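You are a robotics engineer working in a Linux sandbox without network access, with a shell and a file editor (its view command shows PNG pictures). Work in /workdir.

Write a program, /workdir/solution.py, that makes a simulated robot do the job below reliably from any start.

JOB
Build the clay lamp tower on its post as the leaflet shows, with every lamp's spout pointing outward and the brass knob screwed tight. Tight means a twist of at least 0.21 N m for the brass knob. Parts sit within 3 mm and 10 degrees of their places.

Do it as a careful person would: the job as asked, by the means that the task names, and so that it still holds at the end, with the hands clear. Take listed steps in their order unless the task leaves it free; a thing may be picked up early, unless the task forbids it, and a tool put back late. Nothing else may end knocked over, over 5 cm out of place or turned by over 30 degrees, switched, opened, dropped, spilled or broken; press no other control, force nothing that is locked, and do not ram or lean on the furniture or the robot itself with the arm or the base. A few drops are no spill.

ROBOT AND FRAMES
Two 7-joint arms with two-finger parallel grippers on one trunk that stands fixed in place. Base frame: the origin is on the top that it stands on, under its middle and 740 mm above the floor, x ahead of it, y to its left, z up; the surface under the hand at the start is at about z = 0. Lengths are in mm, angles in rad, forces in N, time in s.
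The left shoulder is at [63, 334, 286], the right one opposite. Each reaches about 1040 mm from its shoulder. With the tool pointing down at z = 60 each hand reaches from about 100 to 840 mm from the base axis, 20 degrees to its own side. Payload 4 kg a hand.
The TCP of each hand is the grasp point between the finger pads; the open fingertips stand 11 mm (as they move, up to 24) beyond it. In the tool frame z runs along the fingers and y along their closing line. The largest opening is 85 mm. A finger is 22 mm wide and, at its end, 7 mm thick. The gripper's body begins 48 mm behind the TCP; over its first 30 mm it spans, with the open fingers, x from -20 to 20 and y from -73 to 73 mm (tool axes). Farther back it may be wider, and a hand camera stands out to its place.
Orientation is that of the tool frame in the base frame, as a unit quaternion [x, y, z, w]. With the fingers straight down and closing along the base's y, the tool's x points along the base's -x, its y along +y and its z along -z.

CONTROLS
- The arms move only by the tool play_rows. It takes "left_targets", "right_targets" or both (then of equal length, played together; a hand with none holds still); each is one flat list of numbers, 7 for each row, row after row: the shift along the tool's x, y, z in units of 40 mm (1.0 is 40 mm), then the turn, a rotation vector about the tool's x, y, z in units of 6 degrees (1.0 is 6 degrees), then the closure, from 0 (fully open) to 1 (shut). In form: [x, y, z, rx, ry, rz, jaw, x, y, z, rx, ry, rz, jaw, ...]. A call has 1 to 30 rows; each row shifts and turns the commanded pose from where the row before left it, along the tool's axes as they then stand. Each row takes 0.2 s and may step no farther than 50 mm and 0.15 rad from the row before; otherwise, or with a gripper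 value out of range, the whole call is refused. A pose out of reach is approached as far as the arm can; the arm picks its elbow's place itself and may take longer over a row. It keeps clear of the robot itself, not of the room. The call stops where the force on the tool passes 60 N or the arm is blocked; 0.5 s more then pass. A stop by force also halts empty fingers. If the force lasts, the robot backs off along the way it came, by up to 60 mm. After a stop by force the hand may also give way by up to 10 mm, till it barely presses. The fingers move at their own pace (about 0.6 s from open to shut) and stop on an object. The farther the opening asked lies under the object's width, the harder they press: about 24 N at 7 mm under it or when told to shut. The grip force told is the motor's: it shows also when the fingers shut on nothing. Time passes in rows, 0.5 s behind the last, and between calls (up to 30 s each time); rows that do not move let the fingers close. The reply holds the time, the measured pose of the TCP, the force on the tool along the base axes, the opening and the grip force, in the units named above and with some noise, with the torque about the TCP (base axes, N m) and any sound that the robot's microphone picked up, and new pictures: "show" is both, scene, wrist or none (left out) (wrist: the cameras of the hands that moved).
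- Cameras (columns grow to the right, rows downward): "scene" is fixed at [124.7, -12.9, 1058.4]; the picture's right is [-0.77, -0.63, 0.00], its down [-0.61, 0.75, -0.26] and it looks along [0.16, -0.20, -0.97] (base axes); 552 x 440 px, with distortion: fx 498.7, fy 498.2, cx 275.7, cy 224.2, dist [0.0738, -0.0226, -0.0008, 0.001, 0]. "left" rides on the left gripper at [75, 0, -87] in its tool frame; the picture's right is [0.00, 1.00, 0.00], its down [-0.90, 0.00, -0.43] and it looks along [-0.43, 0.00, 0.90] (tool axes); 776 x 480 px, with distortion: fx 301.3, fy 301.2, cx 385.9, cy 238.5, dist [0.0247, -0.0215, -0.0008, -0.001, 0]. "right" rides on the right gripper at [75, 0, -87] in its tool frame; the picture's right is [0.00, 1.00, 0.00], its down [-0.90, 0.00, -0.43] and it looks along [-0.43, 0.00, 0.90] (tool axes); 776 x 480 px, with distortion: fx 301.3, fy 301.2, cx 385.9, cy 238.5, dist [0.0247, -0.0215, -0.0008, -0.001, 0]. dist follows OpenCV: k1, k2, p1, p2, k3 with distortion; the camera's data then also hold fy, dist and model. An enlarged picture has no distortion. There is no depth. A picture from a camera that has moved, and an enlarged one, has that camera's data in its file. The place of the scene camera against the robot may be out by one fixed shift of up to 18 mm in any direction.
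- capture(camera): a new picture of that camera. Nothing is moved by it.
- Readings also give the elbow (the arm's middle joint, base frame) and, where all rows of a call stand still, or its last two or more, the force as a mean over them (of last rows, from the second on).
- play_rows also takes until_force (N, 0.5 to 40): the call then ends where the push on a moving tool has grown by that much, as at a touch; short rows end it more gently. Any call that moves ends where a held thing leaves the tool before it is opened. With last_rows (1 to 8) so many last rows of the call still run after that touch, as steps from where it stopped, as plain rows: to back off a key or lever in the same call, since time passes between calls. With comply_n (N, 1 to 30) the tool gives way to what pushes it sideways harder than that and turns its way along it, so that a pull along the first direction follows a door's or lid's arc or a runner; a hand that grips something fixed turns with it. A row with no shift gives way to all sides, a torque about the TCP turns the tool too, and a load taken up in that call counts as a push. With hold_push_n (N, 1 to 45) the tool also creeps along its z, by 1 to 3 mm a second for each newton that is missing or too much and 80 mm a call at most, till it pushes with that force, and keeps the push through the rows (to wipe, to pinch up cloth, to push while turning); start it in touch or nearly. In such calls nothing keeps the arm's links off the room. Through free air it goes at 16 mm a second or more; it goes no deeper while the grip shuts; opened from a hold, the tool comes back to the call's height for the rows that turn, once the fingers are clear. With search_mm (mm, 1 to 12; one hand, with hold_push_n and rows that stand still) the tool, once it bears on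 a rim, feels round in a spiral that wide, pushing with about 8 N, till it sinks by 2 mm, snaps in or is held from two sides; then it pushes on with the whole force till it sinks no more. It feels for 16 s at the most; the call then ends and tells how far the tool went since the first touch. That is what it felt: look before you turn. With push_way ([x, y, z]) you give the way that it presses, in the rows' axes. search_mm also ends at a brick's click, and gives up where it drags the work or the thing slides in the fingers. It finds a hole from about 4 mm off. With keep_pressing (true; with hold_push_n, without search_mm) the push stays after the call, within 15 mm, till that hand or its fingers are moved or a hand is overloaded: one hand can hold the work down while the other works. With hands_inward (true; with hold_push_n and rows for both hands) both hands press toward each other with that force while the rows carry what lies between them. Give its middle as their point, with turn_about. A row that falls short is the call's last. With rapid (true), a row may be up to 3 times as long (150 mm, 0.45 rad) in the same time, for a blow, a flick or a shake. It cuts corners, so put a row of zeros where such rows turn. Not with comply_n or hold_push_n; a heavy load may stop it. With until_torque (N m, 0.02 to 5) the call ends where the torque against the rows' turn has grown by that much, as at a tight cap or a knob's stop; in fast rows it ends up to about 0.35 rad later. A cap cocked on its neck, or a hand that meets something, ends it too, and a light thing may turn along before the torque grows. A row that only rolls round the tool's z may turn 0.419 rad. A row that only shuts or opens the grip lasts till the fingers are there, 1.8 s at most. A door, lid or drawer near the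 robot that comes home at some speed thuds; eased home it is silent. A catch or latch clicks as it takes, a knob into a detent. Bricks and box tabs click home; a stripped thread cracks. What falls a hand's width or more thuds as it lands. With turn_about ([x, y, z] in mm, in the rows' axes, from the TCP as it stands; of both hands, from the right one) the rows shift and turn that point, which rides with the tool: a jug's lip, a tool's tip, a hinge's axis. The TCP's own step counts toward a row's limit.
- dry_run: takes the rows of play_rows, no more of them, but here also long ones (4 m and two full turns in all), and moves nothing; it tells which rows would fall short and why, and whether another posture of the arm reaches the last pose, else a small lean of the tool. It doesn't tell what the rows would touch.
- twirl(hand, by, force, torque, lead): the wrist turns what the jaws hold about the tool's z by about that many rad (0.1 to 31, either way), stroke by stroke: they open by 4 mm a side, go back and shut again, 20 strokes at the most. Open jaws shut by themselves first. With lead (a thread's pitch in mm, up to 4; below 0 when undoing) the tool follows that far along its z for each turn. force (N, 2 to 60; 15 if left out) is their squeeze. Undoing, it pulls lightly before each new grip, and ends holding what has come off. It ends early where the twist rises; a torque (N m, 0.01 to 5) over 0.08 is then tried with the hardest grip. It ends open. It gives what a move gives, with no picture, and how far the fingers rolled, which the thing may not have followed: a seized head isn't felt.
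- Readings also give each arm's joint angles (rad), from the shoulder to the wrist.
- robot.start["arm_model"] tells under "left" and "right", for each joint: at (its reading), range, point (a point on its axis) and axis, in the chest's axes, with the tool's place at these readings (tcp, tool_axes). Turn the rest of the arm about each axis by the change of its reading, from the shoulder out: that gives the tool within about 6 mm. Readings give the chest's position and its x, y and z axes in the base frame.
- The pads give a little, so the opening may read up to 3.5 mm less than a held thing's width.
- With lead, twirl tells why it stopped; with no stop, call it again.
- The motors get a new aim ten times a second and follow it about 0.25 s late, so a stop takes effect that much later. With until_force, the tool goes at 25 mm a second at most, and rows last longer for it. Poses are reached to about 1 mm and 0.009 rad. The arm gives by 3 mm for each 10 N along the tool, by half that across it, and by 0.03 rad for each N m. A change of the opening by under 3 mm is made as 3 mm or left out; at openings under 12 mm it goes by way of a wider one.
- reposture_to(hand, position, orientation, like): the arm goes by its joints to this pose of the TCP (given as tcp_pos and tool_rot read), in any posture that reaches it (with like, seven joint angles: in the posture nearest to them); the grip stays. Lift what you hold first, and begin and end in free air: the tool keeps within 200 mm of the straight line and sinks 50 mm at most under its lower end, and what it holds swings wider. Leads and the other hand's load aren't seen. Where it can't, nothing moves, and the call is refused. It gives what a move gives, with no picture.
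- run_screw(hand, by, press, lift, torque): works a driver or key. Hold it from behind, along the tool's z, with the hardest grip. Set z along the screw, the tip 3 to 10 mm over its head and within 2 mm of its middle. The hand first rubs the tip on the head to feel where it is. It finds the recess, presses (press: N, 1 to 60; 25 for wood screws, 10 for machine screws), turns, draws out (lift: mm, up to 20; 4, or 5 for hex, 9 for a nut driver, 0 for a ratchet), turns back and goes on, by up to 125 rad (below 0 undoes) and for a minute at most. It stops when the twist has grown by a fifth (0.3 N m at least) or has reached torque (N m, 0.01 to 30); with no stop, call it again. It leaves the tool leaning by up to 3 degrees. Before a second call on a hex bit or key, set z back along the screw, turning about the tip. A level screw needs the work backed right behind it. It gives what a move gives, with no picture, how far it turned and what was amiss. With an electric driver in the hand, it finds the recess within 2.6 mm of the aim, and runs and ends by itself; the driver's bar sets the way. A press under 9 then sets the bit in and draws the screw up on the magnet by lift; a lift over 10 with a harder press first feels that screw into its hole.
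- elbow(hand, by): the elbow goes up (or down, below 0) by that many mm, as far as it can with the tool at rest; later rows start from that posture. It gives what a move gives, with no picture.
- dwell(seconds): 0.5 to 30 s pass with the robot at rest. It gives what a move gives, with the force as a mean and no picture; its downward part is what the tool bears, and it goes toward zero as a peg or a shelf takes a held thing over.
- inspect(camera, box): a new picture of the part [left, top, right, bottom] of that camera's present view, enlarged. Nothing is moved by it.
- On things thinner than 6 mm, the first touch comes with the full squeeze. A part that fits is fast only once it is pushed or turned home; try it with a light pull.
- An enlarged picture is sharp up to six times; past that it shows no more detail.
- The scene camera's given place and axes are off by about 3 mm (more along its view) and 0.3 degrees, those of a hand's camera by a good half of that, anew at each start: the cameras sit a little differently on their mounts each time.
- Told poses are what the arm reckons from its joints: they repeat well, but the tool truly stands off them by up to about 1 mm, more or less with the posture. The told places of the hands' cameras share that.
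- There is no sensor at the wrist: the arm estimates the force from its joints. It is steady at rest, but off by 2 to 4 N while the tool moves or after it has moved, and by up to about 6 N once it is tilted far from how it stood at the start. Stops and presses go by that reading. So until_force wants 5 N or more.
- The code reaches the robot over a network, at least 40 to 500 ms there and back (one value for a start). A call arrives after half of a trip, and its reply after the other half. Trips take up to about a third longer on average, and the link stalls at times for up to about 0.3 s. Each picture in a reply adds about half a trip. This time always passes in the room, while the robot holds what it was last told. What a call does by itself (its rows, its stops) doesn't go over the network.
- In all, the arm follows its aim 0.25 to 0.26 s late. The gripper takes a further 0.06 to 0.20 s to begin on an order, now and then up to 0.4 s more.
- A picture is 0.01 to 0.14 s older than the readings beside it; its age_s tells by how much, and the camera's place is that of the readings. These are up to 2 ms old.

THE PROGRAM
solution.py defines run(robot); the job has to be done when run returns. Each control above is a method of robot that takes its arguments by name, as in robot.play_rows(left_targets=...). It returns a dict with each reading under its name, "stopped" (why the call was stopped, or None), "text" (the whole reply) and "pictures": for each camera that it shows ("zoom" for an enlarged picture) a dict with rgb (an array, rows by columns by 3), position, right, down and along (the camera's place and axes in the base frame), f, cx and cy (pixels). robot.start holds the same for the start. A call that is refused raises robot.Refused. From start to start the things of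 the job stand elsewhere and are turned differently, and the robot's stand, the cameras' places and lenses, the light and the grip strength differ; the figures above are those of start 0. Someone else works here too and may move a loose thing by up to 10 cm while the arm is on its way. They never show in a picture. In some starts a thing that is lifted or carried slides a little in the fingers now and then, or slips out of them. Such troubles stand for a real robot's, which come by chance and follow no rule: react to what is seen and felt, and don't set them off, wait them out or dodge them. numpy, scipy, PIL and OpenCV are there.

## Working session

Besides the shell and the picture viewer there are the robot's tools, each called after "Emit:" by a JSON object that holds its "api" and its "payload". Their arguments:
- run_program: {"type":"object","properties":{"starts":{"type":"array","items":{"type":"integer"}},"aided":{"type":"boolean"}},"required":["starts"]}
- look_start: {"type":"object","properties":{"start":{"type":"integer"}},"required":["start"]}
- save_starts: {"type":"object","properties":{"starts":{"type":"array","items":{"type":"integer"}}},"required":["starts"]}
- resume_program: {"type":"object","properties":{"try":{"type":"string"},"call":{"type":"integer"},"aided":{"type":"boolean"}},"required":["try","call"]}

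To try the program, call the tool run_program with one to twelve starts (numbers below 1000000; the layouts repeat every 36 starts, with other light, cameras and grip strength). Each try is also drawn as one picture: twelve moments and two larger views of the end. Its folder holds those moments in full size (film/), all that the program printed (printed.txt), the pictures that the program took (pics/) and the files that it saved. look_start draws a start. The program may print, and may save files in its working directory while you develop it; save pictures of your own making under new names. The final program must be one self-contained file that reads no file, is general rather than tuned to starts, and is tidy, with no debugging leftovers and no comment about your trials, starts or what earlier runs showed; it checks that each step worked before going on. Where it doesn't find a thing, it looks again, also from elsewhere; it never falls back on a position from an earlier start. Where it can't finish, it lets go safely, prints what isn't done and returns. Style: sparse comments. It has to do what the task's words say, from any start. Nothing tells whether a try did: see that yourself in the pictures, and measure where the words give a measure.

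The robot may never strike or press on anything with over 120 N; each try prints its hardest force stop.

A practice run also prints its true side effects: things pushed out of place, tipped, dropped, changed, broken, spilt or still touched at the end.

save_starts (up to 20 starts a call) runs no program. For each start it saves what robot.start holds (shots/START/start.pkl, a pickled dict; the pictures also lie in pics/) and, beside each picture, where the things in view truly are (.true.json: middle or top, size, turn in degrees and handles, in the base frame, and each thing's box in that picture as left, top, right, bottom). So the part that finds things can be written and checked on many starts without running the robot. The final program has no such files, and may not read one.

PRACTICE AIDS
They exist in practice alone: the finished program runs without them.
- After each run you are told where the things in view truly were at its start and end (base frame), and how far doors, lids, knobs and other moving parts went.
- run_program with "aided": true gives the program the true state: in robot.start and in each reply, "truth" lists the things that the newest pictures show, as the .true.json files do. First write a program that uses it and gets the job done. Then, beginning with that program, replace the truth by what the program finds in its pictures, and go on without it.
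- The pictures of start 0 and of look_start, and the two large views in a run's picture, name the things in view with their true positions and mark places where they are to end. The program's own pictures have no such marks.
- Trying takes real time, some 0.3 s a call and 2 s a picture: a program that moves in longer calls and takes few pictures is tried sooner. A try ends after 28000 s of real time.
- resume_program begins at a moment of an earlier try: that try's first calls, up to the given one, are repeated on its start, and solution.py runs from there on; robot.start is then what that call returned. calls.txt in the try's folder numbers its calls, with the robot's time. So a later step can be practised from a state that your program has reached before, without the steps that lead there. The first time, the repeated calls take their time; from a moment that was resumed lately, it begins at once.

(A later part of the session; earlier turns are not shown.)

```bash
cd /workdir && cat src/30_vision.py src/20_arm.py
```

```text
# ---------------------------------------------------------------- pictures

WAYS = ring_of(32).astype(np.float32)
FREE = np.array([0.01, 0.01, 0.01, 2, 2, 2])
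ROUGH = np.array([1, 1, 1, 200, 200, 200])
UPRIGHT = np.array([0.01, 0.01, 0.01, 1e9, 1e9, 2])
NEARLY_LEVEL = np.array([0.05, 0.05, 3, 3e3, 3e3, 2])
ON_LEVEL = np.array([0.01, 0.01, 30, 1e9, 1e9, 2])


def ramp(value, low, high):
    return np.clip((value - low) / (high - low), 0, 1)


def sample(image, pixels):
    flat = pixels.reshape(-1, pixels.shape[-2], 2).astype(np.float32)
    parts = [cv2.remap(image, flat[i:i + 30000], None, cv2.INTER_LINEAR, borderValue=(np.nan,) * 4)
             for i in range(0, len(flat), 30000)]
    return np.concatenate(parts).reshape(pixels.shape[:-1] + image.shape[2:])


def lens_of(picture):
    return np.array([picture["f"], picture.get("fy", picture["f"])]), np.array([picture["cx"], picture["cy"]])


def frame_of(picture):
    axes = np.column_stack([picture[name] for name in ("right", "down", "along")])
    return pose(picture["position"], Rotation.from_matrix(axes).as_matrix())


def straightened(picture):
    (fx, fy), (cx, cy) = lens_of(picture)
    lens = np.array([[fx, 0, cx], [0, fy, cy], [0, 0, 1]])
    return cv2.undistort(picture["rgb"].astype(np.float32), lens, np.array(picture.get("dist", np.zeros(5)), float))


class Camera:
    """A hand camera. Its white comes from the table, its true place on the mount from the open fingertips."""

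    def __init__(self, pictures):
        self.focal, self.centre = lens_of(pictures[0])
        images = np.array([straightened(picture) for picture in pictures])
        self.size = np.array(images.shape[2:0:-1])
        logs = np.log(images[:, :int(self.centre[1]):4, ::4].reshape(-1, 3) + 6)
        self.white = np.median(logs[(np.ptp(logs, axis=1) < 0.33) & (logs[:, 1] > np.median(logs[:, 1]) - 0.3)], axis=0)
        (left, row_a), (right, row_b) = (self.fingertip(images.max(0).mean(2), side) for side in (-1, 1))
        ahead = 123.7 * (1 - 0.6825 / (right - left))
        self.offset = np.array([(left + right) / 2 * (ahead - 123.7), 17.3 - (row_a + row_b) / 2 * (116.8 - ahead), ahead])

    def fingertip(self, grey, side):
        def edge(profile):
            drop = np.maximum(-np.diff(profile), 0)
            peak = np.argmax(drop[3:-6] > 0.45 * drop.max()) + 3
            near = peak + drop[peak:peak + 3].argmax() + np.arange(-3, 4)
            return np.average(near + 0.5, weights=drop[near] ** 2 + 1e-6)

        column, row = (self.centre + self.focal * [side * 0.395, 0.15]).round().astype(int)
        top = row - 16 + edge(grey[row - 16:row + 20, column - 2:column + 3].mean(1))
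        column, row = ([self.centre[0], top] + self.focal * [side * 0.345, 0.11]).round().astype(int)
        columns = column + side * np.arange(-16, 20)
        inner = columns[0] + side * edge(grey[row - 3:row + 4, columns].mean(0))
        return ([inner, top] - self.centre) / self.focal


class View:
    """A picture sorted by colour, with its camera's pose."""

    def __init__(self, camera, picture):
        self.rgb, self.frame = straightened(picture), frame_of(picture) @ pose(camera.offset)
        self.focal, self.centre = lens_of(picture)
        red, green, blue = np.moveaxis(np.log(cv2.GaussianBlur(self.rgb, (0, 0), 0.8) + 6) - camera.white, 2, 0)
        hue, depth = np.degrees(np.arctan2(green - blue, red - green)), np.hypot(red - green, green - blue)
        black = ((depth < 0.3) & (red < -0.4)) | (red < -2.1)
        black[:max(0, int(self.centre[1] + 0.045 * self.focal[1]))] = False
        black = cv2.morphologyEx(black.astype(np.uint8), cv2.MORPH_OPEN, np.ones((5, 5)))
        self.hidden = cv2.dilate(black | (self.rgb.max(2) == 0), np.ones((3, 3))) > 0
        colours = {"red": ramp(depth, 0.35, 0.55) * ramp(hue, 18, 10) * (hue > -50),
                   "clay": ramp(depth, 0.33, 0.53) * ramp(hue, 10, 18) * ramp(hue, 48, 40),
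                   "gold": ramp(depth, 0.42, 0.62) * ramp(hue, 52, 62) * (hue < 110),
                   "wood": (depth > 0.15) & (depth < 0.5) & (hue > 35) & (hue < 80),
                   "table": (depth < 0.2) & (red > -0.9)}
        self.tint = np.where((depth < 0.17) & (red > -0.6) & ~self.hidden, green - blue, np.float32(np.nan))
        self.colours = {name: cv2.morphologyEx(share.astype(np.float32), cv2.MORPH_CLOSE, np.ones((3, 3)))
                        for name, share in colours.items()}

    def project(self, points):
        local = ((points - self.frame[:3, 3]) @ self.frame[:3, :3]).astype(np.float32)
        depth = np.maximum(local[..., 2], 1)
        return (local[..., :2] / depth[..., None] * self.focal + self.centre).astype(np.float32), depth

    def cover(self, pieces):
        mask = np.zeros(self.hidden.shape, np.uint8)
        for piece in pieces:
            pixels, depth = self.project(piece)
            if depth.min() > 20:
                cv2.fillConvexPoly(mask, cv2.convexHull(pixels.round().astype(np.int32)), 1)
        margin = 2 * int(1 + self.focal[0] / 250) + 1
        return cv2.dilate(mask, np.ones((margin, margin))) > 0

    def showing(self, colours, covered=()):
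        """The share of those colours in each pixel; unknown behind the hand and the given pieces."""
        share = np.minimum(sum(self.colours[colour] for colour in colours), 1)
        return np.where(self.hidden | self.cover(covered), np.float32(np.nan), share)

    def edge_field(self):
        """For each pixel a vector that tells how clear an edge runs there, and which way."""
        down, right = np.gradient(cv2.GaussianBlur(np.sqrt(self.rgb + 25), (0, 0), 2), axis=(0, 1))
        energy = (right ** 2 + down ** 2).sum(2, keepdims=True)
        field = np.dstack([(right ** 2 - down ** 2).sum(2), (2 * right * down).sum(2)])
        return (field / (energy + 12 * np.median(energy) + 0.004)).astype(np.float32)

    def square_near(self, point, side, cell=0.15):
        """The level square whose sides show the sharpest edges: its pose, and how far it stands out from other headings."""
        grid = np.stack(np.meshgrid(*[np.arange(-70, 71) * cell] * 2, [0], indexing="ij"), -1)[:, :, 0]
        half, found = round(side / 2 / cell), []
        for frame in pose(point, spin(rad(np.arange(90)))):
            image = np.log(np.nan_to_num(sample(self.rgb, self.project(apply(frame, grid))[0])) + 20)
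            image, score = cv2.GaussianBlur(image, (0, 0), 1), 0
            for axis, size in enumerate([(2 * half, 1), (1, 2 * half)]):
                edge = np.sqrt(np.linalg.norm(cv2.blur(np.gradient(image, axis=axis), size), axis=-1))
                score = score + np.roll(edge, half, axis) + np.roll(edge, -half, axis)
            score = score[half:-half, half:-half]
            found.append((score.max(), frame @ pose(grid[half:-half, half:-half].reshape(-1, 3)[score.argmax()])))
        scores = np.array([score for score, _ in found])
        return found[scores.argmax()][1], scores.max() / np.median(scores)

    def outline(self, kind, poses):
        """For each pose, piece and way in the picture: the outermost point, and whether no other piece covers it."""
        points = apply(poses[:, None], kind.pieces)
        extent = self.project(points)[0] @ WAYS.T
        rim = np.take_along_axis(points, extent.argmax(2)[..., None], 2)
        beyond = (self.project(rim)[0] + 2.5 * WAYS) @ WAYS.T
        return rim, ~(beyond[:, :, :, None] <= extent.max(2)[:, None, None]).all(-1).any(-1)

    def gaps(self, kind, poses, shown, reach):
        """How far (mm) the colour's edge lies outside the outline, with the points and their outward ways."""
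        rim, bare = self.outline(kind, poses)
        pixels, depth = self.project(rim)
        scale = depth / self.focal[0]
        steps = np.maximum(reach / scale, 2.5)[..., None] * np.linspace(-1, 1, 16, dtype=np.float32)
        share = sample(shown, pixels[..., None, :] + steps[..., None] * WAYS[:, None])
        index = np.cumsum(np.nan_to_num(share - 0.5) - 1e-4, -1).argmax(-1)[..., None]
        inner, outer = (np.take_along_axis(share, np.minimum(index + i, 15), -1)[..., 0] for i in (0, 1))
        found = np.take_along_axis(steps, index, -1)[..., 0]
        found += (steps[..., 1] - steps[..., 0]) * np.clip((inner - 0.5) / np.maximum(inner - outer, 0.01), 0, 1)
        valid = bare & np.isfinite(found + share[..., 7] + share[..., 8])
        if reach <= 4:
            across = np.nan_to_num(found)[..., None] + np.linspace(-2.5, 2.5, 9, dtype=np.float32)
            rgb = sample(self.rgb, pixels[..., None, :] + across[..., None] * WAYS[:, None])
            inner, outer = rgb[..., :1, :], rgb[..., -1:, :]
            way = inner - outer
            way -= 0.7 * unit(outer) * (way * unit(outer)).sum(-1, keepdims=True)
            blend = np.clip(((rgb - outer) * way).sum(-1) / (((inner - outer) * way).sum(-1) + 1), 0, 1)
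            found = found + np.nan_to_num(blend.sum(-1) - 4.5) * 0.625
        normal = WAYS @ self.frame[:3, :2].T - (((pixels - self.centre) / self.focal) * WAYS).sum(-1)[..., None] * self.frame[:3, 2]
        stretch = np.linalg.norm(normal, axis=-1)
        flat = lambda a: a.reshape((len(poses), -1) + a.shape[3:])
        return [flat(a) for a in (np.where(valid, found * scale / stretch, 0), valid, rim, normal / stretch[..., None], scale)]


def fit(kind, poses, sights, stiffness=FREE, reaches=(12, 10, 8, 6, 4, 3), axes=np.eye(3)):
    """Moves a batch of poses until their outlines lie on the edges seen; `stiffness` holds them along `axes`.

    Gives the poses, their mean misfit in mm and how many outline points were seen."""
    poses, moved = np.array(poses).reshape(-1, 4, 4), 0
    basis = np.kron(np.eye(2), axes)
    hold = basis @ np.diag(stiffness) @ basis.T
    for reach in reaches:
        gap, valid, rim, normal, scale = (np.concatenate(a, 1) for a in zip(*[view.gaps(kind, poses, shown, reach) for view, shown in sights]))
        middle = apply(poses, kind.middle)
        slope = np.concatenate([normal, np.cross(rim - middle, normal)], -1)
        weight = valid / (1 + (3 * gap / reach) ** 2) / (0.3 + scale ** 2)
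        weighted = np.swapaxes(slope * weight[..., None], 1, 2)
        step = np.linalg.solve(weighted @ slope + hold, weighted @ gap[..., None] - hold @ (moved + np.zeros((len(poses), 6, 1))))
        moved, step = moved + step, step[..., 0]
        poses[:, :3, :3] = turn(step[:, 3:]) @ poses[:, :3, :3]
        poses[:, :3, 3] = middle[:, 0] + step[:, :3] - poses[:, :3, :3] @ kind.middle[0]
    left = np.minimum(np.abs(gap - (slope @ step[..., None])[..., 0]) + 3 * (np.abs(gap) > 0.9 * np.maximum(reach, 2.5 * scale)), 3)
    weight = valid / (0.3 + scale ** 2)
    return poses, ((left * weight).sum(1) + 3) / (weight.sum(1) + 1), valid.sum(1)


def best_of(poses, misfit, seen):
    best = misfit.argmin()
    return poses[best], misfit[best], seen[best]


def bore_axes(kind, middle, views):
    """A bead's outline hardly shows how it leans, but the dark mouth of its bore does: its axes, and how clear that is."""
    lean, bearing = (grid.ravel() for grid in np.meshgrid(rad(np.arange(0, 91, 2)), rad(np.arange(0, 360, 3))))
    axes, score = spin(bearing) @ turn(np.outer(lean, [0, 1, 0])), 0
    for view in views:
        facing = axes[:, :, 2] @ unit(view.frame[:3, 3] - middle)
        mouths = pose(middle + np.sign(facing)[:, None] * axes[:, :, 2] * kind.height / 2, axes)
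        image = np.where(view.hidden, np.float32(np.nan), np.log(view.rgb[..., 0] + 20))
        ring = lambda radius: sample(image, view.project(apply(mouths, np.column_stack([radius * ring_of(24), np.zeros(24)])))[0])
        for width in (0.7, 1.8):
            step = np.nan_to_num(np.clip(ring(BORE + width) - ring(BORE - width), -0.3, 0.3))
            score = score + step.mean(1) * (np.abs(facing) > 0.3) / 0.6
    return axes[score.argmax()], score.max()


def locate(kind, middle, bearing, sights, support=lambda frame: (0, True)):
    """The way in which the part most likely rests with its middle near a point: pose, misfit, points seen.

    `support` tells how far a pose is above what it would rest on, and whether anything props it."""
    def leans(frame):
        return tilt(frame) > rad(8 if support(frame)[1] else 28)

    def settled(poses, stiffness):
        frame, misfit, seen = best_of(*fit(kind, poses, sights, stiffness, (8, 6, 4, 4, 3, 3)))
        for _ in range(2):
            if abs(support(frame)[0]) > 0.05:
                frame = shifted(frame, -UP * support(frame)[0])
                frame, misfit, seen = best_of(*fit(kind, frame, sights, stiffness + 1e9 * np.eye(6)[2], (10, 6, 4, 3)))
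        return kind.plain(frame), misfit, seen

    turns = pose(axes=spin(np.arange(18) * np.pi / 9 if kind.period > np.pi else np.zeros(1)))
    found = []
    for lean in (None, *kind.rests):
        stiffness = UPRIGHT if lean is None else FREE
        axes = spin(np.arange(12) * np.pi / 6 if lean else np.array([bearing])) @ turn([0, lean or 0, 0])
        poses, misfit, _ = fit(kind, pose(middle - axes @ kind.middle[0], axes), sights, np.maximum(stiffness, FREE * ROUGH), (14, 12, 8, 6))
        frame, misfit, seen = settled(poses[misfit.argsort()[:2], None] @ turns, stiffness)
        if lean is None or leans(frame) and tilt(frame) < kind.rests[-1] + rad(25):
            found.append((misfit if lean is None else 1.2 * misfit + 0.05, (frame, misfit, seen)))
    best = min(found, key=lambda entry: entry[0])[1]
    for _ in range(3 * (kind.flip is not None)):
        middle = apply(best[0], kind.middle)[0]
        axes, clearness = bore_axes(kind, middle, [view for view, _ in sights])
        axes = axes if leans(pose(middle - axes @ kind.middle[0], axes)) else np.eye(3)
        note("   bore %.2f tilt %.0f" % (clearness, np.degrees(tilt(axes))), middle) if sights[0][0].focal[0] > 500 else 0  # dev
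        if clearness > 0.9:
            best = settled(pose(middle - axes @ kind.middle[0], axes), np.maximum(UPRIGHT, 1e9 * np.eye(6)[5]))
    return best


class Imprint:
    """The edges that a picture shows on a part, pinned to its surface, by which it is followed in the fingers."""

    SPREAD = np.array([2.0, 0.5, 2.0, 0.015, 0.12, 0.04])

    def __init__(self, view, thing, frame):
        field, self.random = view.edge_field(), np.random.default_rng(0)
        rows, columns = np.nonzero(view.cover(thing.pieces) & ~view.hidden & (np.linalg.norm(field, axis=2) > 0.35))
        pixels = self.random.permutation(np.column_stack([columns, rows]))[:900]
        camera = np.linalg.inv(thing.pose) @ view.frame
        rays = np.column_stack([(pixels - view.centre) / view.focal, np.ones(len(pixels))]) @ camera[:3, :3].T
        depth = np.min([self.depths(piece, camera[:3, 3], rays) for piece in thing.kind.pieces], axis=0)
        hit = np.isfinite(depth)
        self.points, self.edges = camera[:3, 3] + rays[hit] * depth[hit, None], field[pixels[hit, 1], pixels[hit, 0]]
        closing = frame[:3, 1] @ thing.pose[:3, :3]
        self.pivot = pose(np.mean(thing.kind.band) * UP, spin(np.arctan2(-closing[0], closing[1])))

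    @staticmethod
    def depths(piece, origin, rays):
        """How far along each ray it meets or grazes the piece."""
        faces = ConvexHull(piece).equations
        slope, height = rays @ faces[:, :3].T + 1e-9, faces[:, :3] @ origin + faces[:, 3]
        (near, far), (nearer, farther) = ((np.where(slope < 0, (margin - height) / slope, 0).max(1),
                                           np.where(slope > 0, (margin - height) / slope, 1e4).min(1)) for margin in (0, 1))
        return np.where(near < far, near, np.where(nearer < farther, (nearer + farther) / 2, np.inf))

    def follow(self, view, frame):
        """The pose near `frame` at which the edges match best, and how well they do (0 to 1)."""
        def poses(moves):
            return frame @ self.pivot @ pose(moves[:, :3], turn(moves[:, 3:])) @ np.linalg.inv(self.pivot)

        field, found = view.edge_field(), []
        for share, blurs in ((0.15, (1.5, 1, 1, 0.5, 0.5, 0.5)), (1, (6, 5, 4, 3, 3, 2, 2, 1, 1, 0.5, 0.5, 0.5))):
            best, spread = np.zeros(6), np.diag((share * self.SPREAD) ** 2)
            for blur in blurs:
                moves = np.vstack([best, self.random.multivariate_normal(best, spread, 500)])
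                seen = sample(cv2.GaussianBlur(field, (0, 0), blur * view.focal[0] / 600), view.project(apply(poses(moves), self.points))[0])
                score = np.nansum(seen * self.edges, (1, 2)) / ((self.edges ** 2).sum() + 1) - 0.004 * ((moves / self.SPREAD) ** 2).sum(1)
                elite = moves[np.argsort(-score)[:40]]
                best, spread = elite[0], 1.5 * np.cov(elite.T)
            found.append((score.max(), best))
        score, best = max(found, key=lambda entry: entry[0])
        return poses(best[None])[0], score

# ---------------------------------------------------------------- arms

WRIST, ELBOW, FULL_OPENING, HOVER = 310.0, 65.0, 85.0, 262.0


def hovering(tools):
    return shifted(tools, np.maximum(HOVER - tools[..., 2, 3], 0)[..., None] * UP)


class Arm:
    """One arm: its kinematics, its commanded pose and its latest readings."""

    def __init__(self, robot, hand):
        self.robot, self.hand, self.side = robot, hand, 1 if hand == "left" else -1
        model, chest = robot.start["arm_model"][hand], np.array(robot.start["chest position"])
        self.rest, self.limits = np.array(model["at"]), np.array(model["range"])
        self.points, self.axes = np.array(model["point"]) + chest, unit(np.array(model["axis"]))
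        self.tool = pose(model["tcp"] + chest, Rotation.from_matrix(np.array(model["tool_axes"]).T).as_matrix())
        self.skew = np.cross(self.axes[:, None, :], -np.eye(3))
        self.base = self.points[0, :2]
        self.read(robot.start)
        self.aim, self.jaw, self.wall, self.trail = self.at, FULL_OPENING, -np.inf, [self.at]
        self.mount = np.linalg.inv(self.at) @ frame_of(robot.start["pictures"][hand])
        self.camera = self.held = self.grip = self.imprint = self.origin = None

    def read(self, reply):
        value = lambda name: np.array(reply[f"{self.hand}_{name}"], float)
        self.at = pose(value("tcp_pos"), Rotation.from_quat(value("tool_rot")).as_matrix())
        self.joints, self.force, self.torque = value("joint angles"), value("wrist_force"), value("torque")
        self.opening, self.squeeze = float(value("opening")), float(value("finger_force"))
        if getattr(self, "held", None):
            self.held.pose = self.at @ self.grip
        return reply

    def forward(self, joints):
        """Tool poses, joint axes and joint points for a batch of joint angles."""
        angle = (joints - self.rest)[:, :, None, None]
        turns = np.eye(3) + np.sin(angle) * self.skew + (1 - np.cos(angle)) * (self.skew @ self.skew)
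        links = pose(self.points - (turns @ self.points[:, :, None])[..., 0], turns)
        for i in range(1, 7):
            links[:, i] = links[:, i - 1] @ links[:, i]
        axes = (links[..., :3, :3] @ self.axes[:, :, None])[..., 0]
        points = (links[..., :3, :3] @ self.points[:, :, None])[..., 0] + links[..., :3, 3]
        return links[:, 6] @ self.tool, axes, points

    def follow(self, joints, paths):
        """Joint angles, joint points and misses along a batch of paths, by least joint motion."""
        joints = np.broadcast_to(joints, (len(paths), 7))
        tool, axes, points = self.forward(joints)
        angles, places, misses = [], [], []
        for goal in np.swapaxes(paths, 0, 1):
            for _ in range(2):
                jacobian = np.concatenate([np.cross(axes, tool[:, None, :3, 3] - points) / 1000, axes], 2)
                twist = np.cross(tool[:, :3, :3], goal[:, :3, :3], axis=1).sum(2) / 2
                error = np.concatenate([(goal[:, :3, 3] - tool[:, :3, 3]) / 1000, twist], 1)
                normal = np.swapaxes(jacobian, 1, 2) @ jacobian + 1e-5 * np.eye(6)
                joints = joints + np.clip((jacobian @ np.linalg.solve(normal, error[..., None]))[..., 0], -0.4, 0.4)
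                tool, axes, points = self.forward(joints)
            angles.append(joints)
            places.append(points)
            misses.append(apart(tool, goal))
        return np.stack(angles, 1), np.stack(places, 1), np.stack(misses, 1)

    def swing(self, a, b, long_way, count):
        """A way through free air: the wrist goes round the arm's base while the tool turns about the vertical."""
        share = np.linspace(0, 1, count + 1)[1:]
        ends = [f[..., :2, 3] - WRIST * f[..., :2, 2] - self.base for f in (a, b)]
        reach = [np.linalg.norm(e, axis=-1)[..., None] for e in ends]
        bearing = [np.arctan2(e[..., 1], e[..., 0])[..., None] for e in ends]
        roll = heading(b[..., :3, :3] @ np.swapaxes(a[..., :3, :3], -1, -2))
        unrolled = pose(b[..., :3, 3], spin(-roll) @ b[..., :3, :3])
        roll = roll - 2 * np.pi * np.sign(roll) * long_way
        path = between(a, unrolled, count)
        path[..., :3, :3] = spin(roll[..., None] * share) @ path[..., :3, :3]
        radius, angle = (v[0] + share * (v[1] - v[0]) for v in (reach, bearing))
        wrist = self.base + radius[..., None] * np.stack([np.cos(angle), np.sin(angle)], -1)
        path[..., :2, 3] = wrist + WRIST * path[..., :2, 2]
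        return path

    def rows(self, path):
        path = np.concatenate([self.aim[None], path])
        steps = np.linalg.inv(path[:-1]) @ path[1:]
        closure = np.full(len(steps), np.clip(1 - self.jaw / FULL_OPENING, 0, 1))
        return np.column_stack([steps[:, :3, 3] / 40, turn_of(steps[:, :3, :3]) / rad(6), closure])

    def paced(self, path, step):
        """The path cut into rows of at most `step` mm and a safe turn."""
        path = np.concatenate([self.aim[None], np.reshape(path, (-1, 4, 4))])
        turns = np.linalg.norm(turn_of(np.swapaxes(path[:-1, :3, :3], 1, 2) @ path[1:, :3, :3]), axis=1)
        length = np.r_[0, np.cumsum(np.maximum(apart(path[:-1], path[1:]) / step, turns / 0.14) + 1e-6)]
        marks = np.interp(np.linspace(0, length[-1], int(length[-1]) + 2)[1:], length, np.arange(len(path)))
        index = np.minimum(marks.astype(int), len(path) - 2)
        a, b, share = path[index], path[index + 1], (marks - index)[:, None]
        vector = turn_of(np.swapaxes(a[:, :3, :3], 1, 2) @ b[:, :3, :3])
        return pose(a[:, :3, 3] + share * (b[:, :3, 3] - a[:, :3, 3]), a[:, :3, :3] @ turn(share * vector))

    def play(self, path, **options):
        """Plays one row for each pose of the path; tells whether all of them ran."""
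        for first in range(0, len(path), 30):
            part = path[first:first + 30]
            reply = self.read(self.robot.play_rows(**{f"{self.hand}_targets": self.rows(part).ravel().tolist()}, **options))
            if reply["stopped"]:
                note("   stopped:", reply["stopped"].split("): ")[-1][:60], self.at[:3, 3], self.force, self.opening)  # dev
                self.aim = self.at
                return False
            self.aim = part[-1]
        return True

    def move(self, path, step=40.0, **options):
        """Follows the path from where the tool really is, which makes up for what it fell short before."""
        self.aim = self.at
        rows = self.paced(path, step)
        return self.play(rows if options else np.concatenate([rows, rows[-1:]]), **options)

    def go(self, path, step=40.0):
        if not self.move(path, step) or apart(self.at, self.aim) > 6:
            self.fail()
        self.trail += list(np.reshape(path, (-1, 4, 4))) if self.held else []

    def fail(self):
        lost = self.held and not self.holds()
        raise Trouble(f"the {self.held.kind.name} slipped from the fingers" if lost else f"the {self.hand} arm did not get where it was sent")

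    def rise(self, height, step=25.0):
        """Goes straight up, or on a slant where the arm can't."""
        for slope in (0, 0.2, -0.2, 0.4, -0.4, 0.7, -0.7, 1.2):
            way = height - self.at[2, 3]
            goal = shifted(self.at, way * np.r_[slope * unit(self.at[:2, 3] - self.base), 1])
            if way > 5 and (not slope or self.can_follow(between(self.at, goal, 30))) and not self.move(goal, step):
                self.fail()
        if self.at[2, 3] < height - 6:
            self.fail()

    def lift(self):
        self.rise(self.at[2, 3] + 25, 8)
        self.rise(HOVER)
        self.trail = [self.at]

    def retrace(self):
        """Goes back, up high, the way that it has come with its load."""
        note("   retrace", len(self.trail))  # dev
        self.go(hovering(np.array(self.trail[::-1])))
        self.trail = [self.at]

    def raise_elbow(self):
        """Brings the arm back into an upright plane, unless that would take the elbow to the wall."""
        shoulder, elbow, wrist = self.forward(self.joints[None])[2][0, [1, 3, 5]]
        axis = unit(wrist - shoulder)
        centre = shoulder + axis * ((elbow - shoulder) @ axis)
        top = centre + np.linalg.norm(elbow - centre) * unit(UP - axis * axis[2])
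        if top[2] > elbow[2] + 3 and top[1] > min(self.wall + ELBOW + 10, elbow[1]):
            self.read(self.robot.elbow(hand=self.hand, by=200))
            self.aim = self.at

    def set_jaw(self, opening):
        if opening != self.jaw:
            self.jaw = opening
            self.play(self.aim[None])

    def holds(self):
        return self.held is not None and self.opening > self.held.kind.width - 5 and self.squeeze > 5

    def feel_for_hole(self):
        """Presses the held part down and lets it feel round; tells how far it went."""
        self.aim = before = self.at
        self.play(np.array([before] * 3), hold_push_n=7, search_mm=4, push_way=(-before[2, :3]).tolist())
        self.aim = self.at
        return (self.at - before)[:3, 3]

    def can_follow(self, path):
        self.aim = self.at
        path = path[np.unique(np.linspace(0, len(path) - 1, 30).round().astype(int))]
        return "would fall short" not in self.robot.dry_run(**{f"{self.hand}_targets": self.rows(path).ravel().tolist()})["text"]

    def picture(self):
        return self.robot.capture(camera=self.hand)["pictures"][self.hand]

    def view(self, thing=None):
        """A whole picture, or an enlarged one of a thing. What is held counts as part of the hand."""
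        view = View(self.camera, self.picture() if thing is None else self.enlarged(thing))
        if self.held and self.held is not thing:
            view.hidden |= view.cover(self.held.pieces)
        return view

    def enlarged(self, thing):
        local = apply(np.linalg.inv(self.at @ self.mount), thing.pieces.reshape(-1, 3))
        pixels = local[:, :2] / np.maximum(local[:, 2:], 20) * self.camera.focal + self.camera.centre
        size, margin = self.camera.size, 14 * self.camera.focal / max(local[:, 2].mean(), 20)
        half = size / 2 * np.clip(((np.ptp(pixels, axis=0) + 2 * margin) / size).max(), 0.25, 1)
        middle = np.clip((pixels.min(0) + pixels.max(0)) / 2, half, size - half)
        box = np.r_[middle - half, middle + half].round().astype(int).tolist()
        return self.robot.inspect(camera=self.hand, box=box)["pictures"]["zoom"]
```

```bash
cd /workdir && cat src/35_table.py src/40_plan.py
```

```text
# ---------------------------------------------------------------- the table

CELL, CORNER = 2.0, np.array([-200.0, -900.0])
CELLS = np.stack(np.meshgrid(np.arange(550), np.arange(900), indexing="ij"), -1) * CELL + CORNER
CLUTTER, LEAFLET, LEAFLET_SLOPE, FENCE, WALL = 100.0, 275.0, 1.65, 232.0, 1500.0


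def cells(points):
    index = np.clip((points[..., :2] - CORNER) / CELL + 0.5, 0, np.array(CELLS.shape[:2]) - 1).astype(np.int32)
    return index[..., 0], index[..., 1]


def disc(radius):
    return cv2.getStructuringElement(cv2.MORPH_ELLIPSE, (2 * round(radius / CELL) + 1,) * 2)


def stamp(heights, pieces):
    """The height map raised to the tops of convex pieces."""
    drawn = np.zeros(CELLS.shape[:2], np.float32)
    for piece in sorted(pieces, key=lambda piece: piece[:, 2].max()):
        cv2.fillConvexPoly(drawn, cv2.convexHull(np.column_stack(cells(piece)[::-1])), float(piece[:, 2].max()))
    return np.maximum(heights, drawn)


def mosaic(sights, height):
    """The mean of what the views show on a level plane; 0 where none does."""
    plane = np.dstack([CELLS, np.full(CELLS.shape[:2], height)])
    layers = np.array([sample(shown, view.project(plane)[0]) for view, shown in sights])
    return np.nansum(layers, 0) / np.maximum(np.isfinite(layers).sum(0), 1, dtype=np.float32)


def patches(mask, close, least):
    """The cell centres of each connected patch that covers at least so many square mm."""
    mask = cv2.morphologyEx(cv2.morphologyEx(mask.astype(np.uint8), cv2.MORPH_OPEN, disc(6)), cv2.MORPH_CLOSE, disc(close))
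    count, labels, stats, _ = cv2.connectedComponentsWithStats(mask)
    return [CELLS[labels == i].astype(np.float32) for i in range(1, count) if stats[i, 4] * CELL ** 2 > least]


def spots(kind, seen, count):
    """Where the part's footprint matches the mosaic best: point and heading."""
    bearings = np.arange(0, kind.period, rad(7.5)) if 0 < kind.period < np.pi else [0.0]
    half, scores = int(np.abs(kind.pieces[..., :2]).max() * 1.1 / CELL) + 12, []
    for bearing in bearings:
        inside = (stamp(0, apply(pose([*CELLS[half, half], 1], spin(bearing)), kind.pieces)) > 0)[:2 * half + 1, :2 * half + 1]
        inside = inside.astype(np.float32)
        around = cv2.dilate(inside, disc(16)) - cv2.dilate(inside, disc(6))
        scores.append(cv2.filter2D(seen, -1, inside / inside.sum() - around / around.sum()))
    score, found = np.max(scores, 0), []
    while len(found) < count and score.max() > 0.25:
        cell = np.unravel_index(score.argmax(), score.shape)
        found.append((CELLS[cell], bearings[np.argmax([layer[cell] for layer in scores])]))
        cv2.circle(score, (int(cell[1]), int(cell[0])), int(30 / CELL), 0, -1)
    return found


class Table:
    """What stands where."""

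    def __init__(self):
        self.things = []
        self.level = self.ground = np.zeros(CELLS.shape[:2], np.float32)
        self.wall, self.mishaps = -np.inf, []

    def all(self, kind):
        return [thing for thing in self.things if thing.kind is kind]

    def pieces(self, without=None):
        return [piece for thing in self.things if thing is not without for piece in thing.pieces]

    def sights(self, thing, views, held=None):
        """The thing's colour in each view, unknown where something nearer or of the same colour is."""
        others = [(other.kind.colours & thing.kind.colours, piece) for other in self.things
                  if other not in (held, *thing.parts) for piece in other.pieces]
        range_of = lambda view, point: np.linalg.norm(point - view.frame[:3, 3])
        return [(view, view.showing(thing.kind.colours, [piece for alike, piece in others if alike or
                                                         range_of(view, piece.mean(0)) < range_of(view, thing.middle)]))
                for view in views]

    def gauge(self, thing):
        """A function that tells how far the part would float above what it can rest on, and whether anything props it."""
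        lowest, highest = cv2.erode(self.level, disc(6)), cv2.dilate(stamp(self.level, self.pieces(thing)), disc(6))

        def support(frame):
            points, gap = apply(frame, thing.kind.pieces.reshape(-1, 3)), frame[2, 3] - self.level[cells(frame[:3, 3])]
            low, high = points[:, 2] - lowest[cells(points)], points[:, 2] - highest[cells(points)]
            if tilt(frame) > 0.01 or abs(gap) > 5:
                gap = min(low.min(), 0) + max(high.min(), 0)
            return gap, (low - high)[high < 2].any()

        return support

    def find(self, views):
        """Looks for all the parts that are not accounted for, on the table and then higher up on the tower."""
        for group in ([FOOT], TIERS, [SHORT_BEAD, TALL_BEAD], [RED_LAMP], [YELLOW_LAMP, KNOB]):
            ledges = [thing.pose[2, 3] + 30 for thing in self.things if thing.placed and thing.kind in (FOOT, *TIERS)]
            for height in [20] + ledges + [POST_TOP + 12] * bool(ledges):
                missing = {kind: max(STEPS.count(kind), 1) - len(self.all(kind)) for kind in group}
                for thing in self.candidates(missing, views, height) if any(missing.values()) else ():
                    if missing[thing.kind] and all(np.linalg.norm(other.middle - thing.middle) > 28 for other in self.things):
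                        missing[thing.kind] -= 1
                        self.things += [thing] + [Thing(POST, thing.pose)] * (thing.kind is FOOT)
                        self.things[-1].placed = thing.placed = thing.kind is FOOT

    def candidates(self, missing, views, height):
        """What looks like a missing part with its middle at about that height, the likeliest first."""
        colours = next(iter(missing)).colours
        known = [piece for thing in self.things if thing.kind.colours == colours for piece in thing.pieces]
        sights = [(view, view.showing(colours, known)) for view in views]
        seen, found = mosaic(sights, height), []
        if height > 20:
            seen[np.linalg.norm(CELLS - self.all(FOOT)[0].pose[:2, 3], axis=-1) > 150] = 0
        for kind in (kind for kind in missing if missing[kind]):
            for point, bearing in spots(kind, seen, sum(missing.values()) + 2):
                near = sorted(sights, key=lambda sight: -self.how_well(sight, np.r_[point, height]))[:4]
                frame, misfit, count = locate(kind, np.r_[point, height - 12 + kind.height / 2], bearing, near)
                thing = Thing(kind, frame)
                note("   cand", kind.name, thing.middle, round(np.degrees(tilt(frame))), round(misfit, 2), count) if height > 20 else 0  # dev
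                if misfit < 1.7 and count >= 24 and -35 < thing.pieces[..., 2].min() - height < 15:
                    found.append((misfit, thing))
        return [thing for _, thing in sorted(found, key=lambda entry: entry[0])]

    def move_tower(self, part, frame):
        """Shifts and turns all that is built so that one part of it comes to stand at `frame`."""
        motion = pose([*frame[:2, 3], part.pose[2, 3]], frame[:3, :3]) @ np.linalg.inv(part.pose)
        for thing in self.things:
            if thing.placed:
                thing.pose = motion @ thing.pose

    def find_tower(self, views):
        """Finds what is built so far, in case it has been moved."""
        tower = joined([thing for thing in self.things if thing.placed and thing.kind is not POST])
        sights = [(view, view.showing(tower.kind.colours)) for view in views]
        near = sorted(sights, key=lambda sight: -self.how_well(sight, tower.middle))[:3]
        frame, misfit, _ = best_of(*fit(tower.kind, tower.pose, near, ON_LEVEL))
        note("   whole tower", frame[:3, 3] - tower.pose[:3, 3], misfit)  # dev
        for point, _ in spots(FOOT, mosaic(sights, 20), 2) if misfit > 1.3 else ():
            starts = pose([*point, 0], spin(np.arange(20) * np.pi / 10))
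            found = best_of(*fit(tower.kind, starts, near, ON_LEVEL, (24, 18, 12, 8, 6, 4, 3)))
            note("   whole tower at", point, found[0][:3, 3] - tower.pose[:3, 3], found[1])  # dev
            if found[1] < misfit - 0.2:
                frame, misfit, _ = found
        self.move_tower(tower, frame)

    def is_gone(self, thing, views):
        """Whether a part that was in its place has clearly been knocked out of it."""
        near = sorted(self.sights(thing, views), key=lambda sight: -self.how_well(sight, thing.middle))[:3]
        frame, misfit, seen = best_of(*fit(thing.kind, thing.pose, near, NEARLY_LEVEL))
        note("   still there?", thing.kind.name, "m%.2f n%d d%s r%s" % (misfit, seen, *change(thing.pose, frame, np.eye(3))))  # dev
        return seen > 15 and (misfit > 1.8 or apart(frame, thing.pose) > 7 or abs(wrap(heading(frame) - heading(thing.pose))) > rad(18))

    @staticmethod
    def how_well(sight, point):
        view, shown = sight
        around = point + 20 * np.column_stack([ring_of(8), np.zeros(8)])
        return np.isfinite(sample(shown, view.project(around)[0])).mean() - np.linalg.norm(point - view.frame[:3, 3]) / 1000

    def chart(self, views):
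        """Maps the boards, the leaflet and whatever else is not bare table, and fences off the walls ahead and to the right."""
        covers = [view.cover(self.pieces()) for view in views]
        plane = lambda image, height: mosaic([(view, np.where(view.hidden, np.float32(np.nan), image(view, cover)))
                                              for view, cover in zip(views, covers)], height)
        boards = [cv2.minAreaRect(patch) for patch in patches(plane(lambda v, c: v.colours["wood"], BOARD) > 0.5, 12, 20000)]
        self.level = stamp(0, [np.column_stack([cv2.boxPoints(box), np.full(4, BOARD)]) for box in boards if max(box[1]) < 330])
        bare = plane(lambda v, c: np.maximum(np.maximum(v.colours["table"], v.colours["wood"]), c), 4) > 0.25
        self.ground = np.maximum(self.level, CLUTTER * cv2.morphologyEx((~bare).astype(np.float32), cv2.MORPH_OPEN, disc(10)))
        leaflet = np.zeros(CELLS.shape[:2], bool)
        tint, near = mosaic([(view, view.tint) for view in views], 0), cv2.dilate(self.level, disc(110)) > 0
        paper = tint < np.median(tint[near & (self.level == 0)]) - 0.04
        for patch in patches(paper & (CELLS[..., 0] > np.median(CELLS[near, 0])), 16, 15000):
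            leaflet[cells(patch)] = near[cells(patch)].any()
        behind = np.maximum.accumulate(leaflet, 0)
        self.ground = np.maximum(self.ground, np.minimum(behind * (10 + behind.cumsum(0) * CELL * LEAFLET_SLOPE), LEAFLET)).astype(np.float32)
        if self.level.any():
            low, high = CELLS[self.level > 0].min(0), CELLS[self.level > 0].max(0)
            self.wall = low[1] - FENCE
            self.ground[(CELLS[..., 1] < self.wall) | (CELLS[..., 0] > high[0] + FENCE)] = WALL


# ---------------------------------------------------------------- planning

PLAY, SPOUT = 14.0, 8.0
AZIMUTHS = np.arange(24) * np.pi / 12
LEANS = rad([-65, -50, -35, -18, 0, 18, 35, 48, 56, 63, 71, 80, 90, 105, 125, 145])


def fingertip(opening):
    """How far the fingertips stand beyond the TCP."""
    return np.sqrt(57.15 ** 2 - (opening / 2 - 5) ** 2) - 32.9


def boxes(step, *spans):
    """Points on the faces of boxes (x, y, z ranges), mirrored in y."""
    points = []
    for span in spans:
        grid = np.stack(np.meshgrid(*[np.linspace(a, b, int(np.ceil((b - a) / step)) + 1) for a, b in span]), -1).reshape(-1, 3)
        points.append(grid[((grid == grid.min(0)) | (grid == grid.max(0))).any(1)])
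    points = np.concatenate(points)
    return np.concatenate([points, points[points[:, 1] > 0] * [1, -1, 1]]).astype(np.float32)


def hand_shape(width):
    """Points on the fingers and on the rest of the hand, as it opens round a part of that width."""
    half, tip = width / 2, fingertip(width)
    out = half + PLAY / 2
    fingers = boxes(5, ((-7.5, 7.5), (half, out + 7), (tip - 1, tip)), ((-11, 11), (half, out + 7), (tip - 38, tip - 3)),
                    ((-8, 8), (out + 7, out + 14), (tip - 42, tip - 7)))
    body = boxes(13, ((-18, 18), (half, out + 33), (-55, tip - 43)), ((-20, 20), (0, 62 + out / 3.3), (-98, -48)),
                 ((-55, -32), (0, 22), (-122, -85)), ((-37, 97), (0, 21), (-117, -100)), ((63, 97), (0, 21), (-100, -84)),
                 ((35, 80), (0, 47), (-175, -133)))
    tube = [np.column_stack([(38 if z > -160 else 47) * ring_of(20), np.full(20, z)]) for z in np.arange(-100, -340, -15)]
    return fingers, np.concatenate([body] + tube).astype(np.float32)


def length_of(kind):
    return kind.width + SPOUT if kind in LAMPS else kind.height


def grips_of(kind, lengthwise=False):
    """Tool poses in the part's frame (by azimuth, lean and place on the pads) and what speaks against each.

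    A part is taken across, or lengthwise where nothing else will do."""
    if lengthwise and not kind.period:
        azimuth, roll, depth = np.meshgrid(AZIMUTHS, [0, np.pi], [6.0, 9.0], indexing="ij")
        axes = spin(azimuth) @ turn([np.pi / 2, 0, 0]) @ spin(roll)
        return pose(kind.middle - axes[..., 2] * (fingertip(kind.height) - depth)[..., None], axes), 0.06 * (13 - depth)
    low, high = kind.band
    azimuth, lean, height, depth = (grid.reshape(len(AZIMUTHS), len(LEANS), -1) for grid in np.meshgrid(
        AZIMUTHS, LEANS, np.linspace(max(low, high - 14), high + 2, 6), [4.0, 8.0, 12.0, 18.0], indexing="ij"))
    axes, tip = tool_axes(azimuth, lean), fingertip(length_of(kind) if lengthwise else kind.width)
    tools = pose(height[..., None] * UP - axes[..., 2] * (tip - depth)[..., None], axes)
    band = apply(np.linalg.inv(tools), np.outer(np.arange(low, high + 0.1, 0.5), UP))
    touch = ((np.abs(band[..., 0]) < 9.5) & (np.abs(band[..., 2] - tip + 18) < 16)).sum(-1) / 2
    cost = np.where(touch < 5, np.inf, 0.25 * np.maximum(12 - touch, 0)) + 0.06 * np.maximum(13 - depth, 0) + 2 * (depth < 6)
    if kind.period > np.pi:
        askew = np.abs(wrap(azimuth, np.pi))
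        cost += np.where((askew > rad(50)) == lengthwise, askew ** 2, np.inf)
    elif kind.period:
        cost[apply(tools, np.concatenate(hand_shape(kind.width))[::3])[..., 2].min(-1) < RING_TOP + 2.5] = np.inf
    return shifted(tools, [SPOUT / 2 * lengthwise, 0, 0]), cost


class Room:
    """The space that one arm may use: over all that stands on the table, and under the other arm. `slack` widens it."""

    def __init__(self, table, arm, other, without, slack):
        self.slack, self.mishaps = slack, table.mishaps
        self.load = apply(arm.grip, arm.held.kind.points) if arm.held else None
        columns = [solid((0, 50), (WALL, 50))] + [solid((0, 50, *a.base), (335, 50, *a.base)) for a in (arm, other)]
        chain = [*other.forward(other.joints[None])[2][0, [1, 3, 5]], other.at[:3, 3]]
        links = [solid((WALL - z + radius, radius, x, y)) for a, b, radius in zip(chain, chain[1:], (65, 60, 110))
                 for x, y, z in np.linspace(a, b, 12)]
        limits = np.dstack([stamp(table.ground, table.pieces(without) + columns), stamp(0, links)])
        self.maps = {distance: cv2.dilate(limits, disc(distance)) for distance in (0, 2, 6, 8, 16)}
        self.maps[45] = cv2.dilate(cv2.dilate(self.maps[16], disc(15)), disc(14))

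    def clearance(self, points, *distances):
        index, height = cells(points), points[..., 2]
        limits = [self.maps[distance][index] for distance in distances]
        return [np.minimum(height - limit[..., 0], WALL - limit[..., 1] - height).min(-1) for limit in limits]

    def crowding(self, tools, shape):
        """For each tool pose: 0 with room to spare, more where it is tight or went wrong before, infinite at a touch."""
        cost = np.zeros(len(tools))
        for first in range(0, len(tools), 500):
            part = tools[first:first + 500].astype(np.float32)
            fingers, wider = self.clearance(apply(part, shape[0]), 2 - self.slack, 6)
            body, widest = self.clearance(apply(part, shape[1]), 8 - self.slack, 16)
            touch = (fingers < 1.8 - self.slack) | (body < 4 - self.slack)
            cost[first:first + 500] = np.where(touch, np.inf, ramp(wider, 4.5, 1.5) + ramp(widest, 14, 2))
        for mishap in self.mishaps:
            cost += 3 * (apart(tools, mishap) < 25) * (np.abs(tools[:, :3, 1] @ mishap[:3, 1]) * (tools[:, :3, 2] @ mishap[:3, 2]) > 0.92)
        return cost

    def clear(self, path, joint_points, shape, load=None):
        """Whether the forearm and the hand keep clear on the way and, while up high, the load as well."""
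        forearm = joint_points[:, [3]] + np.linspace(0, 1, 8)[:, None] * (joint_points[:, [5]] - joint_points[:, [3]])
        dense = np.concatenate([path[:1], between(path[:-1], path[1:], 3).reshape(-1, 4, 4)])
        load = self.load if load is None else load
        if load is not None:
            hits = self.clearance(apply(dense, load), 8 - self.slack)[0] < 4
            if hits[dense[:, 2, 3] > HOVER - 5].any() and not hits[0]:
                return False
        return self.clearance(forearm, 45)[0].min() > 50 and np.isfinite(self.crowding(dense, shape)).all()


def awkward(arm, tools):
    """A quick guess at how badly the poses suit the arm."""
    wrist = tools[..., :3, 3] - WRIST * tools[..., :3, 2] - arm.points[1]
    facing = (unit(tools[..., :2, 0] + tools[..., :2, 2]) * unit(wrist[..., :2])).sum(-1)
    far = np.maximum(np.linalg.norm(wrist, axis=-1), np.linalg.norm(wrist + (hovering(tools) - tools)[..., :3, 3], axis=-1))
    near = np.linalg.norm(wrist, axis=-1)
    return np.where((near < 250) | (far > 728), np.inf, 0.35 * (1 - facing) + ramp(near, 330, 250) + ramp(far, 640, 730))


def strain(arm, joints, paths):
    """Plays the paths through: their cost, the joint angles and the joints' places."""
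    angles, places, misses = arm.follow(joints, paths)
    margin = np.minimum(angles - arm.limits[:, 0], arm.limits[:, 1] - angles)
    cost = 3 * np.maximum(0.3 - margin.min(1), 0).sum(-1) + 0.06 * np.abs(np.diff(angles, axis=1)).sum((1, 2))
    elbow = places[:, :, 3, 1] - arm.wall - ELBOW
    cost += ramp(np.abs(angles[..., 5]).min(1), 0.3, 0.05) + 1.5 * ramp(elbow.min(1), 60, 0)
    fails = (margin[:, 1:].min((1, 2)) < 0.03) | (misses.max(1) > 3) | (elbow.min(1) < np.minimum(elbow[:, 0], 0))
    return np.where(fails, np.inf, cost), angles, places


class Routes:
    """For each goal the better of the two ways round: up, across, and straight down onto it."""

    ACROSS, DOWN = 18, 4

    def __init__(self, arm, joints, starts, goals):
        starts, over = np.broadcast_to(hovering(starts), goals.shape), hovering(goals)
        paths = np.concatenate([np.concatenate([starts[:, None], arm.swing(starts, over, long_way, self.ACROSS - 1),
                                                between(over, goals, self.DOWN)], 1) for long_way in (0, 1)])
        cost, angles, places = strain(arm, np.tile(np.broadcast_to(joints, (len(goals), 7)), (2, 1)), paths)
        best = cost.reshape(2, -1).argmin(0) * len(goals) + np.arange(len(goals))
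        self.cost, self.paths, self.places, self.joints = cost[best], paths[best], places[best], angles[best, self.ACROSS - 1]

    def clear(self, index, room, shape, load=None):
        return room.clear(self.paths[index], self.places[index], shape, load)


def slant(tools):
    """The cost of a leaning hand, above all with the camera underneath or fingers that do not close level."""
    cost = 0.8 * (1 + tools[..., 2, 2]) + 3 * tools[..., 2, 1] ** 2 + 2.5 * np.minimum(tools[..., 2, 0], 0) ** 2
    return np.where(tools[..., 2, 2] > 0.05, np.inf, cost)


Plan = namedtuple("Plan", "cost arm grip width path direct")


def plan_reach(arm, room, goals, width, cost=0.0):
    """The best of the tool poses: its index, the way to over it and the cost."""
    shape = hand_shape(width)
    cost = cost + slant(goals) + np.minimum(awkward(arm, goals), 5) + room.crowding(goals, shape)
    index = np.argsort(cost)[:min(120, np.isfinite(cost).sum())]
    if len(index):
        routes = Routes(arm, arm.joints, arm.at, goals[index])
        cost = cost[index] + routes.cost
        for i in np.argsort(cost)[:min(40, np.isfinite(cost).sum())]:
            if routes.clear(i, room, shape) and arm.can_follow(routes.paths[i]):
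                return index[i], routes.paths[i, :Routes.ACROSS], cost[i]
    note("   no reach", arm.hand, len(goals), len(index), np.isfinite(cost).sum(), arm.joints)  # dev


def plan_fetch(arms, rooms, thing, targets, active):
    """The best arm, grip and way over the part, such that it can then be brought to one of the targets."""
    shape, (grips, cost) = hand_shape(thing.kind.width), grips_of(thing.kind)
    picks = thing.pose @ grips
    places = targets[:, None, None, None] @ grips
    options = []
    for arm, room in zip(arms, rooms):
        at_pick = cost + slant(picks) + awkward(arm, picks)
        at_pick[np.isfinite(at_pick)] += room.crowding(picks[np.isfinite(at_pick)], shape)
        total = at_pick + slant(places) + awkward(arm, places)
        total[np.isfinite(total)] += room.crowding(places[np.isfinite(total)], shape)
        best = np.argsort(total.min(-1), axis=None)[:160]
        index = np.unravel_index(best[np.isfinite(total.min(-1).flat[best])], total.shape[:-1])
        index += (total.argmin(-1)[index],)
        if len(index[0]):
            there = Routes(arm, arm.joints, arm.at, picks[index[1:]])
            onward = Routes(arm, there.joints, picks[index[1:]], places[index])
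            total = total[index] + there.cost + onward.cost + 0.3 * (arm is not active)
            options += [(total[i], arm, room, there, onward, i, grips[index[1:]][i]) for i in np.flatnonzero(np.isfinite(total))]
    for total, arm, room, there, onward, i, grip in sorted(options, key=lambda option: option[0])[:60]:
        load = apply(np.linalg.inv(grip), thing.kind.points)
        if there.clear(i, room, shape) and onward.clear(i, room, shape, load) and arm.can_follow(there.paths[i]):
            return Plan(total, arm, grip, thing.kind.width, there.paths[i, :Routes.ACROSS], True)


def ways_down(kind, grips, width):
    """For each grip the tool poses that set the part down on the origin, and their cost: upright is best."""
    upright = [grips] if kind.flip is None else [grips, kind.flip @ grips]
    leaning = [np.broadcast_to(frame, grips.shape) for frame in pose(axes=tool_axes(0.0, LEANS[LEANS < rad(85)]))]
    tools = np.stack(upright + leaning, 1)
    parts = tools @ np.linalg.inv(grips)[:, None]
    under = apply(parts, kind.middle)[..., 0, :]
    under[..., 2] = apply(parts, kind.points)[..., 2].min(-1)
    tools, lean = shifted(tools, -under), tilt(parts) if kind.flip is None else np.abs(wrap(tilt(parts), np.pi))
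    scrapes = apply(tools, np.concatenate(hand_shape(width))[::3])[..., 2].min(-1) < 1
    return tools, np.where(scrapes | (lean > kind.rests[-1] + 0.3), np.inf, 2 * (lean > 0.02) + 2 * lean)


def plan_shift(arms, rooms, thing, active):
    """The best arm, grip and way over the part, only to set it down again where it is easier to take."""
    kind, plans = thing.kind, []
    for lengthwise in range(1 + (length_of(kind) > kind.width)):
        for arm, room in zip(arms, rooms):
            width, (grips, cost) = (length_of(kind) if lengthwise else kind.width) - 2 * room.slack, grips_of(kind, lengthwise)
            picks = thing.pose @ grips
            usable, crowding = np.isfinite(cost + slant(picks) + awkward(arm, picks)), np.zeros(cost.shape)
            crowding[usable] = room.crowding(picks[usable], hand_shape(width))
            usable &= np.isfinite(crowding)
            if usable.any():
                tools, rest = ways_down(kind, grips[usable], width)
                cost[usable] += (rest + slant(tools)).min(1) + 0.3 * (arm is not active)
                cost[~usable] = np.inf
                index = *np.indices(cost.shape[:2]).reshape(2, -1), (cost + crowding).argmin(-1).ravel()
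                found = plan_reach(arm, room, picks[index], width, cost[index])
                plans += [Plan(found[2], arm, grips[index][found[0]], width, found[1], False)] if found else []
    return min(plans, key=lambda plan: plan.cost, default=None)
```

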